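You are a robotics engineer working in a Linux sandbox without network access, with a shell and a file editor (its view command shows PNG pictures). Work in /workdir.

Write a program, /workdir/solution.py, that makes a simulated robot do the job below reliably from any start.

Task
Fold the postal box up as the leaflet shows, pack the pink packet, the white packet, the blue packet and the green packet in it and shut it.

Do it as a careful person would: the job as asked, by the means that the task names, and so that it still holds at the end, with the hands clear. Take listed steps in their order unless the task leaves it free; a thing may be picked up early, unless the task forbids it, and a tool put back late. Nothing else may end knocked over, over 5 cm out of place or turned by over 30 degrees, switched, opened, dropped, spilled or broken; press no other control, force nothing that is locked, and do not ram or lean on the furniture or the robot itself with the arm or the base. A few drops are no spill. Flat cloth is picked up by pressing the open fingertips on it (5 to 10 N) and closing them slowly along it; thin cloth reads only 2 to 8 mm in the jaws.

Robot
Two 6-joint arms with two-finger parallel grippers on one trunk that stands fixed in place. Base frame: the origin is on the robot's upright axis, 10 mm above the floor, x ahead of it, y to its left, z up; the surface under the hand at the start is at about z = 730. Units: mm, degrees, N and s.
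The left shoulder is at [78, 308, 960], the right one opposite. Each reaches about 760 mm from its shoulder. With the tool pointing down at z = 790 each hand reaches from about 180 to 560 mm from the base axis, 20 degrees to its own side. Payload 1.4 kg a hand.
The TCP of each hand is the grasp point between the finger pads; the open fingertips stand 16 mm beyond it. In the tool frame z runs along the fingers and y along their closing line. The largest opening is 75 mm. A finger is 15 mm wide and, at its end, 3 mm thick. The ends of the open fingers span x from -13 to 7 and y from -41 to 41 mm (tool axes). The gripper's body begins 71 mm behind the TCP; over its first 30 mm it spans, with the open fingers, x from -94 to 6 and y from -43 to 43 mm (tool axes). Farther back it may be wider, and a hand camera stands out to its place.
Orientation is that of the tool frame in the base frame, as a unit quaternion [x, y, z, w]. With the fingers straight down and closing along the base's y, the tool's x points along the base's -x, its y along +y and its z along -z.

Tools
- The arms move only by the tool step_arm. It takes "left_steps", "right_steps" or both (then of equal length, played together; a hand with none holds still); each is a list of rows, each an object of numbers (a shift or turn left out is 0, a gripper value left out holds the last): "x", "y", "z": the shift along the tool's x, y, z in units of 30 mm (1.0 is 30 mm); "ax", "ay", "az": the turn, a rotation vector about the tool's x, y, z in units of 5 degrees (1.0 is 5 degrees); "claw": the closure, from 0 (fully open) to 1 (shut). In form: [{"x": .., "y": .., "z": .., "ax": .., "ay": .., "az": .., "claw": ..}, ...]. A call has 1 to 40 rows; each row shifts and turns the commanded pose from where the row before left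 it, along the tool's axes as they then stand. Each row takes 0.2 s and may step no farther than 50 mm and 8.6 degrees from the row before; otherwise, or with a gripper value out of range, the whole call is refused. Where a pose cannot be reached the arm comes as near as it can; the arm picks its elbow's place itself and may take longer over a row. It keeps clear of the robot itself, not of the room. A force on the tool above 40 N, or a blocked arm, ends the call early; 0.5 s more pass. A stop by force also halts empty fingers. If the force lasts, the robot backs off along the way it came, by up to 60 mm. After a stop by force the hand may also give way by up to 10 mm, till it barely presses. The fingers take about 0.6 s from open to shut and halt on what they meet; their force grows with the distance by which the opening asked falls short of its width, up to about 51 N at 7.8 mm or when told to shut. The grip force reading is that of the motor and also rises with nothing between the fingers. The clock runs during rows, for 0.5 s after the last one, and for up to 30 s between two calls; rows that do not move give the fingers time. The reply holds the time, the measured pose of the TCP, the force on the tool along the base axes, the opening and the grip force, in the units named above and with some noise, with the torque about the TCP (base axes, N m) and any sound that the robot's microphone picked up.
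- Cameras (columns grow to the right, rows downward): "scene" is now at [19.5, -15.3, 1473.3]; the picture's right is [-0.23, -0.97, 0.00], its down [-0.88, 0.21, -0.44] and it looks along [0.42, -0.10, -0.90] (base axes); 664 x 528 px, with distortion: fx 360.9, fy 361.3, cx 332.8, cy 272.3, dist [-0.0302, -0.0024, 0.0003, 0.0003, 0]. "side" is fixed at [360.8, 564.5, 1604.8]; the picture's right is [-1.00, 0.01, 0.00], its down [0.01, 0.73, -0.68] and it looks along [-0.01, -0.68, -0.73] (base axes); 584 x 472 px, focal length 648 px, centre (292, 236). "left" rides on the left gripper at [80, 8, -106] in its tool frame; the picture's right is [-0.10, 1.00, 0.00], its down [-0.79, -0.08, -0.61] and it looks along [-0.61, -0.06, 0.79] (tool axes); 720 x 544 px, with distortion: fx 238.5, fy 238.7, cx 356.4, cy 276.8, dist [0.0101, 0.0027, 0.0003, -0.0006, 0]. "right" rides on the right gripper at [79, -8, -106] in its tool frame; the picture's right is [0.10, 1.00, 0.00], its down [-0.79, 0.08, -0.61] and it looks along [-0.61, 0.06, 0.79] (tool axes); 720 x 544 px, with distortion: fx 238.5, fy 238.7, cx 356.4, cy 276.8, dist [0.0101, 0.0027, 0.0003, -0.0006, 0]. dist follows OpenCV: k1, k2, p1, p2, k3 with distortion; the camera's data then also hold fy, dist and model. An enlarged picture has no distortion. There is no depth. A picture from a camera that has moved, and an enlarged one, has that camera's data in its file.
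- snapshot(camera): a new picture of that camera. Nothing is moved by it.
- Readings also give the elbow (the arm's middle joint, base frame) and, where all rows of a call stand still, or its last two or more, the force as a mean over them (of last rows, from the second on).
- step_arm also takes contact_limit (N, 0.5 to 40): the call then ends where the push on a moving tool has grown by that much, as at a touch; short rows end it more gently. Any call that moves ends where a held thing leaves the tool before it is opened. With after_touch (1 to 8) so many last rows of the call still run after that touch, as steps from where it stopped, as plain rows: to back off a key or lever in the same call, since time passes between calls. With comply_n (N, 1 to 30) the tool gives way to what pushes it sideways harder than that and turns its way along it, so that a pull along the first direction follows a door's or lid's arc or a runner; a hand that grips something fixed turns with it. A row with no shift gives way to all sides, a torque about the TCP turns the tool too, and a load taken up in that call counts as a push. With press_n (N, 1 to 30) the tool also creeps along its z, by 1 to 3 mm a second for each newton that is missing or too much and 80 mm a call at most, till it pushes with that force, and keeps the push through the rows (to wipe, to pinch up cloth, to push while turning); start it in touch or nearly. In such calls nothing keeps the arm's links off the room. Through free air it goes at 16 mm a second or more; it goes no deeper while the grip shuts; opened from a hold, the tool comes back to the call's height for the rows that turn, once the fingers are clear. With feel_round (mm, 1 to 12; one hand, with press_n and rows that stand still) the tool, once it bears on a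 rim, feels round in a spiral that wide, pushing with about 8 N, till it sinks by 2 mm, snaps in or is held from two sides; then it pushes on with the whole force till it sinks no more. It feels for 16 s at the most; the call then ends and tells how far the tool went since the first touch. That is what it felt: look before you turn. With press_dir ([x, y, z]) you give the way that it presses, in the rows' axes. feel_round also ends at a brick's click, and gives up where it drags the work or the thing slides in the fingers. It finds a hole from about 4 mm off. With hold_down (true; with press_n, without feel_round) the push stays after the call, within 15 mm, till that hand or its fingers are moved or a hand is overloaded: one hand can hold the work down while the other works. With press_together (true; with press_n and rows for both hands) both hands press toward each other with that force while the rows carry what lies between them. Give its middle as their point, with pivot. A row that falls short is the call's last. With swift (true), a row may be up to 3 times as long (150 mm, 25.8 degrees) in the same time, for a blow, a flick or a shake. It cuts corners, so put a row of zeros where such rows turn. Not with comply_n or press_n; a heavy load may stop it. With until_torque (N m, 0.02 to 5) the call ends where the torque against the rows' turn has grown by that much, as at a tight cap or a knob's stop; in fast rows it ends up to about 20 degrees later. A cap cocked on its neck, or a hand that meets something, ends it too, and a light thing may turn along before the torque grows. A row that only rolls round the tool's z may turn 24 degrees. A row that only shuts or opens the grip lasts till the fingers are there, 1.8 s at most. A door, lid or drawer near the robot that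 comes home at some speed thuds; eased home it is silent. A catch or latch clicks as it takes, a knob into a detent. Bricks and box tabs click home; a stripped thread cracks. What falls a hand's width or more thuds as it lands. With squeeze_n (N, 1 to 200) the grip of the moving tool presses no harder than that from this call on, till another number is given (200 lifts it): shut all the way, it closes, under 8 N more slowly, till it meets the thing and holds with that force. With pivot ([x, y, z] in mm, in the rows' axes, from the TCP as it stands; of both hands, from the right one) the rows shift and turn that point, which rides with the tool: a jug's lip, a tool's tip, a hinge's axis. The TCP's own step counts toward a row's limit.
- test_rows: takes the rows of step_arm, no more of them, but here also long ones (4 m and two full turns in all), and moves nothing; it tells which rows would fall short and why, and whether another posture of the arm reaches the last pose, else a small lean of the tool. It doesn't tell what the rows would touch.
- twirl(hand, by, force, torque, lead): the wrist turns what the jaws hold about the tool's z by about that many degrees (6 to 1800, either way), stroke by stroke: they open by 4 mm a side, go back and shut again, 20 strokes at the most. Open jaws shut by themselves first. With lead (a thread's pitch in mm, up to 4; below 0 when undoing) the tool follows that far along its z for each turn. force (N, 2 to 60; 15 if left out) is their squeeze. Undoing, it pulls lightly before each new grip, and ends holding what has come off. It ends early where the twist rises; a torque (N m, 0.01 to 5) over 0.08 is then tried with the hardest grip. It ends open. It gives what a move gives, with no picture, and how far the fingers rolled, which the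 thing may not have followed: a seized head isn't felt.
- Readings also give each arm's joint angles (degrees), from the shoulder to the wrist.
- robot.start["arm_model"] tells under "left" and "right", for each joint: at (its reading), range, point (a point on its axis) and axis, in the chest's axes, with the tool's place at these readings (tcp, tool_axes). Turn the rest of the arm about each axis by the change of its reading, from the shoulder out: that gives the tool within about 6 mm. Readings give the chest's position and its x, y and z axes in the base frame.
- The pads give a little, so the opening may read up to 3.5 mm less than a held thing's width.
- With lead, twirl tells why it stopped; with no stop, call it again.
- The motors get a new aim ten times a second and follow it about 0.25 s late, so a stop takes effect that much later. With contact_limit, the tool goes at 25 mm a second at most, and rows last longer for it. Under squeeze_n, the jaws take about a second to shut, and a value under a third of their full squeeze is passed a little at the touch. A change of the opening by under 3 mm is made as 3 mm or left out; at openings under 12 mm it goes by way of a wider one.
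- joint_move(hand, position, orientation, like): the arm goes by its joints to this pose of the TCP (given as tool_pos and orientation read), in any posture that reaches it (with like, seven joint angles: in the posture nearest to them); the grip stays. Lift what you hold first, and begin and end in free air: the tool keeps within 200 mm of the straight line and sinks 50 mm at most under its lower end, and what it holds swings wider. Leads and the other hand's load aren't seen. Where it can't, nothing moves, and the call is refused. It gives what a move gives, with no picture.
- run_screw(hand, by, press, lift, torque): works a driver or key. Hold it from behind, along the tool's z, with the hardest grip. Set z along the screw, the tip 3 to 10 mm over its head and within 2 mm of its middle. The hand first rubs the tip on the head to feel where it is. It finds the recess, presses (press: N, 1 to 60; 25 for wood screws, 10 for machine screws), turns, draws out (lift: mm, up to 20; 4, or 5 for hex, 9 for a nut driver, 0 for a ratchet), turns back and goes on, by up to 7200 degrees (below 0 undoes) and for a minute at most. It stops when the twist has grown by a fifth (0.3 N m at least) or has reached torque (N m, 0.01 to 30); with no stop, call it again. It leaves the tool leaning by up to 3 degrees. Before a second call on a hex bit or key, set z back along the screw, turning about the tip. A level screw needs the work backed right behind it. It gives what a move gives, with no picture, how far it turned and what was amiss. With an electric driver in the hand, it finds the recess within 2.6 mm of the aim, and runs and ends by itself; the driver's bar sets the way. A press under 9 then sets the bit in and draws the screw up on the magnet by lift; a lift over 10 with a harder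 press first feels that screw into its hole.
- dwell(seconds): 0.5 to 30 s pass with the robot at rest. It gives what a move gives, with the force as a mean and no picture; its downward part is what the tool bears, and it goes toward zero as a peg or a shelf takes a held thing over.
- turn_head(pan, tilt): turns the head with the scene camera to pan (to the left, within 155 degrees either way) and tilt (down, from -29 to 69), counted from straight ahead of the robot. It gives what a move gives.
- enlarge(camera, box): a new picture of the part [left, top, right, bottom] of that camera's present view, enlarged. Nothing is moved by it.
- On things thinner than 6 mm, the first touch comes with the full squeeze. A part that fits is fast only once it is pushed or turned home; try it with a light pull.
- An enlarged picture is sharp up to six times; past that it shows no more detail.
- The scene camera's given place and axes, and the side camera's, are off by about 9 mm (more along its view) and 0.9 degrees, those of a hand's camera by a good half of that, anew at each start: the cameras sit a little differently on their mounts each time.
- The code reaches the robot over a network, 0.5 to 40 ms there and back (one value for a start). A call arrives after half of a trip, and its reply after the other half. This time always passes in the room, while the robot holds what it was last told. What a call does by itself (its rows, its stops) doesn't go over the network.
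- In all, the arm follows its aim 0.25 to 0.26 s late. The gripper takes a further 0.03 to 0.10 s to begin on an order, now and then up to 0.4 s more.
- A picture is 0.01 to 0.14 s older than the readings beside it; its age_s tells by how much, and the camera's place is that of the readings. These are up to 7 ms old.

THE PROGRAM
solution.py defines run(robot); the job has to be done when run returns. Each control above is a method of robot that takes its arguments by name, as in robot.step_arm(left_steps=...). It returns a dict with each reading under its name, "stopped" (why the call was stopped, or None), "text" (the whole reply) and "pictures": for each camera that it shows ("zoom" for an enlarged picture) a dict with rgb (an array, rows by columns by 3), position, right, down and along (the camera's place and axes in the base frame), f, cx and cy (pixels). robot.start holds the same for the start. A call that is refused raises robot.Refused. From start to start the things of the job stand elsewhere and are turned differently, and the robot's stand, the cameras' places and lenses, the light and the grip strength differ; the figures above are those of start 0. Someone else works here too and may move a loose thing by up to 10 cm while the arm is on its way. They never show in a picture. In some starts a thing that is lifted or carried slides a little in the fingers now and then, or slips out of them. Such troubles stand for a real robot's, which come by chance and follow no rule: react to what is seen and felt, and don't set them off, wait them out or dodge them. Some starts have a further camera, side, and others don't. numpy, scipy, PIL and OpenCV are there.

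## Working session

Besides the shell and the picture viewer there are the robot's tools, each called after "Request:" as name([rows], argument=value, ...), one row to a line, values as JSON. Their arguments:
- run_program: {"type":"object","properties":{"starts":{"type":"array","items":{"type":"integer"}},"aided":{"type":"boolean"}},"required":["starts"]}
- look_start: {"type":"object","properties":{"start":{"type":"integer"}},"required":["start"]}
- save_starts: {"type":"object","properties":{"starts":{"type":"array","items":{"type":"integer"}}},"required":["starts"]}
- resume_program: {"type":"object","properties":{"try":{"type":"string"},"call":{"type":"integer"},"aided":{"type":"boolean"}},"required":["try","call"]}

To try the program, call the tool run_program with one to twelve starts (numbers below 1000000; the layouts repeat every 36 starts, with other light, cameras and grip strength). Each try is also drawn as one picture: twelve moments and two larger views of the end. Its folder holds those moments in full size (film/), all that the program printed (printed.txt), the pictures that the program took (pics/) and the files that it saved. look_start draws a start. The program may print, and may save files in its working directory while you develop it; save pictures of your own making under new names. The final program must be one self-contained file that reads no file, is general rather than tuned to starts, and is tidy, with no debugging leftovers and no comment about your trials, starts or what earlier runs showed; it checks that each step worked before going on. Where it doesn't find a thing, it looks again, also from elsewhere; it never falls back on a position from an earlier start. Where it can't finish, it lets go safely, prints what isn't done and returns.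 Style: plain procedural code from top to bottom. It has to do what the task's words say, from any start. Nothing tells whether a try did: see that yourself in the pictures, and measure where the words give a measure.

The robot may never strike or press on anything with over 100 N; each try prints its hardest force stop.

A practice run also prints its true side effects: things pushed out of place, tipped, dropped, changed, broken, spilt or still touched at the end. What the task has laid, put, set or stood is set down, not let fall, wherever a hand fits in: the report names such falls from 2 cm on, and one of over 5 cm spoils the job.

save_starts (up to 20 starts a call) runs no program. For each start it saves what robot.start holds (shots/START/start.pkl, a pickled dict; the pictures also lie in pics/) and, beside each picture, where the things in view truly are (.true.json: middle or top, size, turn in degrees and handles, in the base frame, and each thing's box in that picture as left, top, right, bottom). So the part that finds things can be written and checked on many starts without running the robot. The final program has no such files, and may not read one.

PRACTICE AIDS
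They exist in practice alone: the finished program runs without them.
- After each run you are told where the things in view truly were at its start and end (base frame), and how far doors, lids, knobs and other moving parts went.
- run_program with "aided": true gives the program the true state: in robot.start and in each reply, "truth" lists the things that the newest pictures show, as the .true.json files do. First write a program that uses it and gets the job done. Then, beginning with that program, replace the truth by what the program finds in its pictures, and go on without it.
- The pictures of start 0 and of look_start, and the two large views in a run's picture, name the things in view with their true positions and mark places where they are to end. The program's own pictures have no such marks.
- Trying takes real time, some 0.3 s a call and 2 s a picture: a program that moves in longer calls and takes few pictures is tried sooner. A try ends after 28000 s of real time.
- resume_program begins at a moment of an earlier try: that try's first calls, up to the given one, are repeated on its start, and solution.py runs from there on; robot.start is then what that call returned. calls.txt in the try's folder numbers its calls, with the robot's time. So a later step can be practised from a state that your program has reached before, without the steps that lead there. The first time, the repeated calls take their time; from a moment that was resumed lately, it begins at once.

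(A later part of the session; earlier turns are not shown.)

```bash
sed -n 520,1050p /tmp/final.py
```

```text
def step_row(a, b):
    return {key: float(value / size) for value, (key, size) in zip(unmotion(inv(a) @ b), ROW_UNITS.items())}


def send(hand, rows, **options):
    """One call for one hand. Gives why it ended early, if it did."""
    reply = S["robot"].step_arm(**{hand + "_steps": rows}, **options)
    take_readings(reply)
    short = re.search(r"out of reach.*?row (\d+).*?short by ([\d.]+) mm and ([\d.]+)", reply["text"])
    stopped = reply["stopped"] or short and short[0]
    if reply["stopped"]:
        S["aim"] = {arm: read_tcp(reply, arm) for arm in SIDE}
        S["unsure"] = set(SIDE)
    elif short:
        steps = np.array([[row.get(key, 0.0) * size for key, size in ROW_UNITS.items()] for row in rows[:int(short[1])]])
        steps[-1] *= max(1 - norm((float(short[2]), 3 * float(short[3]))) / (norm(steps[-1] * (1, 1, 1, 3, 3, 3)) + 1e-6), 0)
        for step in steps:
            S["aim"][hand] = S["aim"][hand] @ motion(step)
        S["unsure"].add(hand)
    if stopped and "left the tool" not in stopped:
        S["shunned"].append((hand, S["q"][hand]))
    return stopped


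def play(hand, path, jaws=None, carrying=False, **options):
    """Send a hand along a list of joint aims, one row each. False if it was stopped on the way."""
    poses = [S["aim"][hand]]
    for tcp in foot(hand) @ arm_frames(hand, path)[-1]:
        poses += between(poses[-1], tcp, 45, 8)
    grips = [{}] * len(poses)
    if jaws is not None:
        widths = np.interp(np.linspace(0, 1, len(poses)), np.linspace(0, 1, np.size(jaws)), np.ravel(jaws))
        grips = [{"claw": float(np.clip(1 - width / 75, 0, 1))} for width in widths]
    todo = list(zip(poses, grips))[1:]
    resumed = 0
    while todo:
        todo[:1] = [(pose, todo[0][1]) for pose in between(S["aim"][hand], todo[0][0], 46, 8.2)]
        part = todo[:40]
        starts = [S["aim"][hand]] + [pose for pose, _ in part]
        rows = [{**step_row(start, pose), **grip} for start, (pose, grip) in zip(starts, part)]
        stopped = send(hand, rows, **options)
        if not stopped:
            S["aim"][hand], todo = part[-1][0], todo[40:]
            continue
        # Card that stops touching both fingers also ends a call; that is no reason to give up.
        left_at = re.search(r"row (\d+).*left the tool", stopped)
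        resumed += 1
        if carrying or not left_at:
            return False
        todo = todo[np.clip(int(left_at[1]), 1, len(part)) - (resumed < 3):]
    return True


def aimed_joints(hand):
    return arm_joints(hand, inv(foot(hand)) @ S["aim"][hand])


def aimed_tip(hand):
    return tip_pose(hand, aimed_joints(hand))


# The joints are springs with friction: N m per degree, and degrees that each trails its aim.
STIFFNESS = np.array([1.4, 1.4, 1.4, 0.175, 0.175, 0.175])
TRAIL = np.array([0.25, 0.8, 0.7, 0.45, 0.5, 0.45])
MOST_LEAD = np.array([4, 4, 4, 12, 12, 4])


def force_lead(hand, q, force, spot=(0, 0, 0)):
    """How far the aims must lead joint angles q for the hand to push with force at that spot of it."""
    tips = tip_pose(hand, q[:, None] + np.vstack([np.zeros(6), 0.01 * np.eye(6)]))
    places = tips[..., :3, 3] + (tips[..., :3, :3] * np.reshape(spot, (-1, 1, 1, 3))).sum(-1)
    levers = (places[:, 1:] - places[:, :1]) / np.radians(0.01) / 1000
    return (levers * np.reshape(force, (-1, 1, 3))).sum(-1) / STIFFNESS


def follow(hand, path, force=(0, 0, 0), spot=(0, 0, 0), lead=0.0, lowest=-np.inf, **options):
    """Take the joints along path, making up for friction, with the fingertips pushing with force.
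    Where that aims them below lowest, they push down that much less."""
    path = np.asarray(path)
    change = np.diff(np.vstack([S["want"][hand], path]), axis=0)
    change[0] = path[0] - S["q"][hand]
    aims = path + TRAIL * np.tanh(change / 0.08) + force_lead(hand, path, force, spot) + lead
    if (below := lowest - tip_pose(hand, aims[-1])[2, 3]) > 0:
        easing = force_lead(hand, path, (0, 0, 5), spot)
        aims += easing * below / (tip_pose(hand, aims[-1] + easing[-1]) - tip_pose(hand, aims[-1]))[2, 3]
    if len(aims) == 1:
        aims = np.nan_to_num(np.linspace(aimed_joints(hand) - aims[0], 0, 4)[1:]) + aims
    S["want"][hand] = path[-1]
    done = play(hand, np.clip(aims, JOINT_LOW + 0.5, JOINT_HIGH - 0.5), **options)
    if not done:
        S["want"][hand] = S["q"][hand]
    return done


def slide(hand, tips, step=10.0, force=(0, 0, 0), **options):
    """Take the fingertips in straight lines through the given poses, step mm a row."""
    poses = [tip_pose(hand, S["want"][hand])]
    for tip in np.reshape(tips, (-1, 4, 4)):
        poses += between(poses[-1], tip, step, min(6.0, step))
    path = tip_joints(hand, poses[1:])
    path = path[np.isfinite(path).all(1)]
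    return len(path) > 0 and follow(hand, path, force, **options)


def set_jaws(hand, width, squeeze_n=200):
    for _ in range(3):
        if not send(hand, [{"claw": float(np.clip(1 - width / 75, 0, 1))}, {}], squeeze_n=squeeze_n):
            break


# ---------------------------------------------------------------- room to move

# The robot as balls: (link, x, y, z, radius) for the arm, (x, y, z, radius) from the fingertips for the hand.
ARM_BALLS = [(1, 0, 0, 20, 50), (1, 0, 0, 105, 45), (1, 0, 0, 185, 45), (1, 0, 0, 264, 58), (2, 50, 0, 55, 52),
             (2, 115, 0, 60, 40), (2, 180, 0, 60, 38), (2, 245, 0, 60, 46), (3, 37, 0, 25, 40),
             (3, 74, 0, 60, 42), (3, 74, 0, 0, 38)]
PALM_BALLS = np.array([(-44, 0, -150, 31), (-44, 0, -122, 31), (-83, 0, -118, 18),
                       (10, 0, -138, 14), (45, 0, -138, 16), (87, 0, -136, 26)]
                      + [(x, y, -95, 19) for x in (-80, -44, -7) for y in (-30, 0, 30)], float)
BODY = len(ARM_BALLS) + len(PALM_BALLS)


def list_finger_balls():
    balls = []
    for depth in (1, 7, 14, 22, 31, 41, 52, 64, 76):
        radius = np.interp(depth, (0, 28, 70), (1, 3, 12))
        back = np.interp(depth, (0, 48, 60, 68), (-5, -48, -65, -92)) + radius
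        for x in np.linspace(7 - radius, back, int((7 - radius - back) / (7 + radius)) + 2):
            balls += [(x, radius, -depth, radius), (x, -radius, -depth, radius)]
    return np.array(balls)


FINGER_BALLS = list_finger_balls()
OUTER_BALLS = np.r_[3:BODY, BODY + np.flatnonzero(np.isin(FINGER_BALLS[:, 2], (-1, -41, -76)))]
PARKED = np.array([-45, 0, 85, 82, 90, 0.0])


def placed(pose, balls):
    centres = balls[..., :3] @ np.swapaxes(pose[..., :3, :3], -1, -2) + pose[..., None, :3, 3]
    return np.concatenate([centres, np.broadcast_to(balls[..., 3:], centres.shape[:-1] + (1,))], -1)


def finger_balls(width):
    return FINGER_BALLS + np.sign(FINGER_BALLS) * [0, 0.5, 0, 0] * np.asarray(width, float)[..., None, None]


def robot_balls(hand, q, width):
    """All balls of one arm, in the table frame: the first BODY of them are not fingers."""
    frames = true_frames(hand, q)
    tip = frames[-1] @ TIP
    return np.concatenate([placed(frames[ball[0]], np.array([ball[1:]], float)) for ball in ARM_BALLS]
                          + [placed(tip, PALM_BALLS), placed(tip, finger_balls(width))], -2)


def block_gaps(balls, pose, half):
    """Distance of each ball from a block with that middle pose and those half sizes."""
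    beyond = np.abs((balls[..., :3] - pose[..., None, :3, 3]) @ pose[..., :3, :3]) - half
    outside = np.maximum(beyond, 0)
    return np.sqrt((outside * outside).sum(-1)) + np.minimum(beyond.max(-1), 0) - balls[..., 3]


def ball_gaps(balls, others):
    """Distance of each ball from the nearest of the others."""
    others = others.reshape(-1, 4)
    gaps = cdist(balls.reshape(-1, 4)[:, :3], others[:, :3]) - others[:, 3]
    return gaps.min(1).reshape(balls.shape[:-1]) - balls[..., 3]


MAP = grid(np.arange(-200, 1000, 10), np.arange(-900, 900, 10), [0]).reshape(120, 180, 3)


def read_map(name, points):
    """How far points lie within the table's edge ("table"), or from what else stands on it ("clear")."""
    cells = np.clip(np.rint((points[..., :2] - MAP[0, 0, :2]) / 10).astype(int), 0, (119, 179))
    return S[name][cells[..., 0], cells[..., 1]]


def trunk_blocks():
    """The robot's shoulder plate and the mast of its head."""
    return [(shift(40, 0, 830 - S["table_z"]), (120, 430, 30)), (shift(-30, 0, 1200 - S["table_z"]), (50, 40, 350))]


def panel_blocks(box, folds):
    blocks = {}
    for name, pose in panel_poses(box, folds).items():
        outline = np.array(PANELS[name][3])
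        low, high = outline.min(0), outline.max(0)
        blocks[name] = (pose @ shift(*(low + high) / 2, CARD / 2), np.r_[(high - low) / 2, CARD / 2])
    return blocks


def work_blocks(box=None, folds=None):
    """The box's panels and the packets, as they are or as they would be."""
    blocks = panel_blocks(S["box"] if box is None else box, {**S["folds"], **(folds or {})})
    for name, pose in S["packets"].items():
        blocks[name] = (pose @ shift(0, 0, PACKETS[name][2] / 2), np.array(PACKETS[name]) / 2)
    return blocks


def spare_room(balls, blocks, touch=()):
    """Millimetres to spare for each pose of an arm. Its fingers may meet what touch names."""
    near = balls[..., 4:, :]
    own = norm(balls[..., 11:, None, :3] - balls[..., None, :3, :3], axis=-1).min(-1) - balls[..., 11:, 3] - 55
    spare = [own.min(-1)] + [block_gaps(near, *block).min(-1) - 8 for block in trunk_blocks() + S["obstacles"]]
    gaps = {name: block_gaps(near, *block) for name, block in blocks.items()}
    gaps["table"] = near[..., 2] - near[..., 3]
    for name, gap in gaps.items():
        spare.append(1.5 * gap[..., :BODY - 4].min(-1) - 3)
        if name not in touch:
            spare.append(3 * gap[..., BODY - 4:].min(-1) - 3)
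    return np.min(spare, axis=0)


def sight_gaps(camera, points, count=len(ARM_BALLS)):
    """Millimetres by which a camera's lines of sight to points clear the leaflet and the first count balls of each arm."""
    lines = np.insert(np.linspace(points, camera[:3, 3], 40)[:32], 3, 0, -1)
    arms = np.vstack([robot_balls(hand, S["q"][hand], 75)[:count] for hand in SIDE])
    return np.min([ball_gaps(lines, arms)] + [block_gaps(lines, *block) for block in S["obstacles"]], (0, 1))


def joint_line(a, b, step):
    return np.linspace(a, b, int(np.abs((b - a) * [1, 1, 1, 0.7, 0.6, 0.6]).max() / step) + 2)


def joint_path(waypoints, step):
    return np.vstack([joint_line(a, b, step)[1:] for a, b in zip(waypoints, waypoints[1:])])


def find_way(hand, goal):
    """Joint waypoints that take an arm to goal through free air, or None."""
    blocks, other = work_blocks(), OTHER[hand]
    others = robot_balls(other, np.array([S["q"][other], aimed_joints(other)]), S["width"][other])

    def spare(path):
        balls = robot_balls(hand, path, S["width"][hand])
        return np.minimum(spare_room(balls, blocks), ball_gaps(balls, others).min(-1) - 15)

    def free(a, b):
        path = joint_line(a, b, 1.5)
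        from_ends = np.abs(path[:, None] - ends).max(-1)
        return (spare(path) > np.minimum((at_ends - 2 + 0.7 * from_ends).min(-1), 18)).all()

    ends = np.array([S["q"][hand], goal])
    at_ends = spare(ends)
    if free(*ends):
        return [goal]
    rng = np.random.default_rng(0)
    trees = [[ends[0]]], [[ends[1]]]
    for k in range(400):
        grown, facing = trees[k % 2], trees[1 - k % 2]
        branch = grown[rng.integers(len(grown))]
        q = branch[-1] + rng.uniform(0.3, 1.5) * rng.normal([0, -10, -6, 8, 0, 0], [8, 6, 8, 12, 8, 12])
        if joint_room(q) > 2 and q[1] > -35 and free(branch[-1], q):
            grown.append(branch + [q])
            for rest in sorted(facing, key=lambda way: norm(way[-1] - q))[:2] + facing[-1:]:
                if free(q, rest[-1]):
                    return (grown[-1] + rest[::-1])[::1 - 2 * (k % 2)][1:]
    return None


def settle(hand):
    """A stop leaves the commanded pose only roughly known; a joint move on the spot sets it anew."""
    q = np.clip(S["q"][hand], JOINT_LOW + 3, JOINT_HIGH - 3)
    aim = foot(hand) @ arm_frames(hand, q)[-1]
    with suppress(S["robot"].Refused):
        take_readings(S["robot"].joint_move(hand=hand, position=aim[:3, 3].tolist(), like=np.insert(q, 2, 0).tolist(),
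                                            orientation=Rotation.from_matrix(aim[:3, :3]).as_quat().tolist()))
        S["aim"][hand], S["want"][hand] = aim, q
        S["unsure"].remove(hand)


def travel(hand, goal):
    """Take an arm to joint angles goal through free air."""
    for _ in range(3):
        if hand in S["unsure"]:
            settle(hand)
        way = find_way(hand, goal)
        if way is None:
            break
        if follow(hand, joint_path([S["q"][hand], *way], 5)):
            return
    raise GiveUp(f"the {hand} arm finds no free way")


def park(*hands):
    for hand in sorted(hands, key=lambda hand: find_way(hand, PARKED) is None):
        if np.abs(S["want"][hand] - PARKED).max() > 2:
            travel(hand, PARKED)


# A move is a dict: hand, tips (fingertip poses in the box frame, the first in free air), widths,
# forces (box frame), touch, cost, and the folds or box poses that it brings about on the way.

def make_move(hand, tips, widths, touch, cost, forces=(0, 0, 0), **more):
    return dict(hand=hand, tips=np.array(tips), widths=np.broadcast_to(widths, len(tips)), touch=touch, cost=cost,
                forces=np.broadcast_to(forces, (len(tips), 3)), **more)


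def misgiving(hand, path):
    """A cost for coming near postures in which something has gone wrong during this step."""
    return sum(9 * np.exp(-cdist(path, [q], "sqeuclidean").min() / 500) for arm, q in S["shunned"] if arm == hand)


def within_reach(hand, moves, most):
    """That hand's moves which its joints allow, the most promising first."""
    own = [move for move in moves if move["hand"] == hand]
    for poses in (slice(2, 3), slice(None)):
        if not own:
            return []
        paths = tip_joints(hand, S["box"] @ np.array([move["tips"][poses] for move in own]))
        rooms = joint_room(paths).min(1)
        good = (rooms > 2) & (np.abs(np.diff(paths, axis=1)) < 100).all((1, 2))
        own = [move for move, ok in zip(own, good) if ok]
    found = [{**move, "path": path, "score": min(2 * room, 30) - move["cost"] - misgiving(hand, path)}
             for move, path, room in zip(own, paths[good], rooms[good])]
    return sorted(found, key=lambda move: -move["score"])[:most]


def with_room(moves):
    """Those of one hand's like moves that have room, each with its millimetres to spare and the balls it sweeps."""
    if not moves:
        return []
    hand, count = moves[0]["hand"], len(moves[0]["tips"])
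    path, widths, forces = (np.concatenate([move[key] for move in moves]) for key in ("path", "widths", "forces"))
    folds = {name: np.concatenate([np.broadcast_to(move["folds"][name], count) for move in moves])
             for name in moves[0].get("folds") or ()}
    boxes = np.concatenate([move["boxes"] for move in moves]) if "boxes" in moves[0] else EYE
    aims = path + force_lead(hand, path, forces @ S["box"][:3, :3].T)
    balls, aimed = robot_balls(hand, path, widths), robot_balls(hand, aims, widths)[:, OUTER_BALLS]
    plate = block_gaps(aimed[:, 1:], *trunk_blocks()[0]).min(1)
    spares = np.min([spare_room(balls, work_blocks(S["box"] @ boxes, folds), moves[0]["touch"]), plate - 12,
                     10 * np.minimum(aims - JOINT_LOW - [0, 0, 15, 0, 5, 0], JOINT_HIGH - [0, 0, 0, 0, 5, 0] - aims).min(1),
                     np.where(forces[:, 2] < -5, read_map("table", balls[:, BODY]) - 20, 30)], 0).reshape(-1, count).min(1)
    swept = np.stack([balls[:, OUTER_BALLS], aimed], 1).reshape(len(moves), count, -1, 4)
    return [{**move, "spare": min(spare, 30), "balls": own, "score": move["score"] - max(42 - gaps.min(), 0)}
            for move, spare, own, gaps in zip(moves, spares, swept, plate.reshape(-1, count)) if spare > 0]


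def choose(moves, holds=None, beside=None):
    """The best move, with the best of the holds for the other hand under "hold". None if nothing fits.
    It has to end clear of the balls beside."""
    best = {"score": -np.inf}
    for hand in SIDE:
        own = within_reach(hand, moves, 240)
        helps = with_room(within_reach(OTHER[hand], holds, 300)) if own and holds else []
        if holds and not helps:
            continue
        costs, spares = np.reshape([(30 - hold["score"], hold["spare"]) for hold in helps], (-1, 2)).T
        held = np.array([hold["balls"][-1] for hold in helps])
        ceiling = (spares - costs).max() if holds else 30
        while own and own[0]["score"] + ceiling > best["score"] + 3:
            for move in with_room(own[:20]):
                if beside is not None:
                    move["spare"] = min(move["spare"], ball_gaps(move["balls"][-3:], beside).min() - 18)
                scores = move["score"] + (np.minimum(move["spare"], spares) - costs if holds else np.r_[move["spare"]])
                hopeful = np.flatnonzero((scores > best["score"]) & (move["spare"] > 0))
                if holds and len(hopeful):
                    gaps = ball_gaps(held[hopeful, 4::3], move["balls"][1::3, 4:len(OUTER_BALLS)]).min(1) - 15
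                    hopeful = hopeful[(gaps > 0) & (move["score"] + gaps - costs[hopeful] > best["score"])]
                    gaps = ball_gaps(held[hopeful], move["balls"]).min(1) - 15
                    scores[hopeful] = np.minimum(scores[hopeful], move["score"] + gaps - costs[hopeful])
                    hopeful = hopeful[gaps > 0]
                if len(hopeful):
                    i = hopeful[scores[hopeful].argmax()]
                    best = {**move, "score": scores[i], "hold": helps[i] if holds else None}
            own = own[20:]
    return best if "hand" in best else None


def best_found(moves):
    return max(filter(None, moves), key=lambda move: move["score"], default=None)


def first_found(moves):
    return next(filter(None, moves), None)


def begin_move(move):
    """Bring the hand, with the right opening, to the move's first pose."""
    hand = move["hand"]
    if abs(S["width"][hand] - move["widths"][0]) > 2:
        set_jaws(hand, move["widths"][0])
    goal = tip_joints(hand, S["box"] @ move["tips"][0])
    travel(hand, goal if joint_room(goal) > -3 else move["path"][0])


def go_through(move, first, last, step=4.0, **options):
    """Play the move's poses first to last, with its forces, step mm a row."""
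    tips, forces, widths = [], [], []
    for i in range(first, last + 1):
        part = between(move["tips"][max(i - 1, 0)], move["tips"][i], step, min(step, 6))
        tips += part
        forces += list(np.linspace(move["forces"][max(i - 1, 0)], move["forces"][i], len(part) + 1)[1:])
        widths += list(np.linspace(move["widths"][max(i - 1, 0)], move["widths"][i], len(part) + 1)[1:])
    path = tip_joints(move["hand"], S["box"] @ np.array(tips))
    if not np.isfinite(path).all():
        return False
    options.setdefault("jaws", widths)
    return follow(move["hand"], path, np.array(forces) @ S["box"][:3, :3].T,
                  np.outer(widths, (0, move.get("finger", 0) / 2, 0)), **options)


# ---------------------------------------------------------------- getting to know the place

def wake(robot):
    """Take the first readings and swing both arms up and out of the scene camera's view."""
    start = robot.start
    S.clear()
    S.update(robot=robot, pictures=start["pictures"], q={}, width={}, unsure=set(), shunned=[], doubts=0,
             folds=dict.fromkeys(CREASES, 0.0), seen={}, locked={}, packets={}, obstacles=[],
             table_z=735.0, cal=dict.fromkeys(SIDE, CAL_MEAN), aim={hand: read_tcp(start, hand) for hand in SIDE})
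    S["mount"] = {hand: inv(S["aim"][hand]) @ stated_pose(start["pictures"][hand]) for hand in SIDE}
    take_readings(start)
    S["want"] = dict(S["q"])
    for hand in SIDE:
        raised = np.r_[S["q"][hand][0], PARKED[1:]]
        follow(hand, np.vstack([joint_line(S["q"][hand], raised, 4)[1:], joint_line(raised, PARKED, 4)[1:]]))
    robot.turn_head(pan=0, tilt=62)


# The robot's shoulder plate hides the table from the scene camera up to about this x.
HIDDEN_UP_TO = 200


def scene_picture():
    return S["robot"].snapshot(camera="scene")["pictures"]["scene"]


def camera_pose(camera):
    return S["scene"] if camera == "scene" else hand_camera(camera, S["q"][camera])


def box_picture():
    """An enlarged picture of the part of the scene camera's view that holds the box."""
    whole = S["pictures"]["scene"]
    height, width = whole["rgb"].shape[:2]
    points = np.maximum(outline_at(S["box"])[0], (HIDDEN_UP_TO, -np.inf, 0))
    pixels = np.clip(to_pixels(whole, carry(inv(S["scene"]), points)), 0, (width, height))
    half = np.array([width, height]) / 2 * np.clip(((np.ptp(pixels, axis=0) + 44) / (width, height)).max(), 0.2, 0.95)
    middle = np.clip((pixels.min(0) + pixels.max(0)) / 2, half + 1, (width - 2, height - 2) - half)
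    return S["robot"].enlarge(camera="scene", box=np.r_[middle - half, middle + half].astype(int).tolist())["pictures"]["zoom"]


def find_blank():
    """Find the flat blank. It also tells how high over the table the scene camera is, and how it is tilted."""
    for pan in (0, -20, 20):
        S["robot"].turn_head(pan=pan, tilt=62)
        picture = scene_picture()
        stated = stated_pose(picture)
        S["scene"], S["box"] = shift(0, 0, -S["table_z"]) @ stated, EYE
        S["box"], agreement = search_box(picture, colour_maps(picture),
                                         grid(np.arange(200, 700, 40), np.arange(-480, 481, 40), np.arange(0, 360, 15)))
        if agreement > 0.35:
            view, _ = fit_view(box_picture(), inv(S["scene"]) @ S["box"], (24, 16, 10, 6, 4, 3))
            scene = turn(2, flat_numbers(stated @ view)[2]) @ inv(view)
            S["table_z"] = stated[2, 3] - scene[2, 3]
            scene[:2, 3] = stated[:2, 3]
            S["scene"], S["box"] = scene, scene @ view
            return
    raise GiveUp("the flat box is not in sight")


def find_leaflet():
    """Where a parked arm may hide the leaflet, the arms swing aside for another look."""
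    finds = []
    for swing in (PARKED[0], -100, 10):
        for hand in SIDE:
            follow(hand, joint_line(S["want"][hand], np.r_[swing, PARKED[1:]], 4)[1:])
        picture = scene_picture()
        finds.append(search_leaflet(picture, colour_maps(picture)))
        if finds[-1][1] > 1.1:
            break
    park(*SIDE)
    leaflet = max(finds, key=lambda find: find[1])[0]
    S["obstacles"] = [(leaflet @ turn(0, 60) @ shift(0, 152, -60), (210, 152, 60))]
    return leaflet


def wall_behind(leaflet):
    """A block for the wall along the table's far edge, with what juts out of it."""
    points = MAP[S["table"] > 0]
    facing = min((leaflet @ turn(2, yaw) for yaw in range(-20, 21)), key=lambda pose: np.ptp(carry(inv(pose), points)[:, 1]))
    return facing @ shift(0, carry(inv(facing), points)[:, 1].max() + 440, 0), (1500, 500, 1000)


def map_table(leaflet, picture):
    """Find the table's edge, and whatever else is in the way on the table."""
    maps = colour_maps(picture)
    cells, view = MAP.reshape(-1, 3), inv(S["scene"])
    thin = cv2.dilate(cv2.morphologyEx(maps["light"], cv2.MORPH_BLACKHAT, np.ones((7, 7))), np.ones((3, 3))) > 0.2
    green = ndimage.binary_opening(sample(maps["table"] * ~thin, to_pixels(picture, carry(view, MAP))) > 0.5)
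    # The line of sight to each cell, as a string of balls.
    sights = np.insert(cells + (S["scene"][:3, 3] - cells) * np.r_[0, 0.02, 0.1:0.8:0.05][:, None, None], 3, 18, -1)
    work = np.any([block_gaps(sights[:2], *block).min(0) < 0 for block in work_blocks().values()], 0).reshape(green.shape)
    hidden = np.any([ball_gaps(sights[2:], robot_balls(hand, S["q"][hand], 75)[:BODY + 8]).min(0) < 15 for hand in SIDE]
                    + [block_gaps(sights, *trunk_blocks()[0]).min(0) < 0], 0).reshape(green.shape)
    parts, _ = ndimage.label(green | work)
    free = (parts == np.bincount(parts[work]).argmax()) & green | (block_gaps(np.insert(MAP, 3, 40, -1), *work_blocks()["floor"]) < 0)
    table = cv2.fillConvexPoly(np.zeros(free.shape, np.uint8), cv2.convexHull(cv2.findNonZero(np.uint8(free))), 1) > 0
    S["table"] = 10 * (ndimage.distance_transform_edt(table) - ndimage.distance_transform_edt(~table))
    things = (S["table"] > 25) & ~(green | work | hidden)
    things |= (block_gaps(sights[0], leaflet @ shift(0, 97, 0), (192, 79, 1)) < 0).reshape(free.shape)
    S["clear"] = 10 * ndimage.distance_transform_edt(~things)
    S["obstacles"].append(wall_behind(leaflet))


def view_poses(hand, seed=0):
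    """Joint angles from which a hand's camera sees the blank: as unlike each other as can be."""
    rng = np.random.default_rng(seed)
    middle = S["box"][:3, 3]
    toward = np.degrees(np.arctan2(*(middle - foot(hand)[:3, 3])[1::-1]))
    lean, roll, spin, x, y, far = rng.uniform((-45, -40, -100, -130, -150, 180), (25, 40, 100, 130, 150, 290), (1200, 6)).T
    lies = turn(2, toward) @ turn(1, lean) @ turn(0, roll) @ turn(2, spin) @ turn(1, 180)
    tips = shift(middle + np.c_[x, y, 0 * x]) @ lies @ shift(np.outer(far, (0.3, 0, -0.95)) - (80, 0, -122))
    qs = tip_joints(hand, tips[(lies[:, 2] @ (0.3, 0, -0.95, 0) > 0.6) & (tips[:, 2, 3] > 55)])
    qs = qs[(joint_room(qs) > 5) & (qs[:, 2] > 40)]
    qs = qs[spare_room(robot_balls(hand, qs, 0), work_blocks()) > 40]
    chosen = [PARKED]
    for _ in range(min(11, len(qs))):
        chosen.append(qs[cdist(qs, chosen, "seuclidean", V=qs.var(0) + 1).min(1).argmax()])
    return sorted(chosen[1:], key=lambda q: q[5])


def calibrate(hand, attempt):
    """Learn where an arm's fingertips truly are from how its camera sees the blank's rim. A sight that does not
    go with the others is left out."""
    sights = []
    set_jaws(hand, 0)
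    for q in view_poses(hand, attempt):
        if find_way(hand, q) is None:
```

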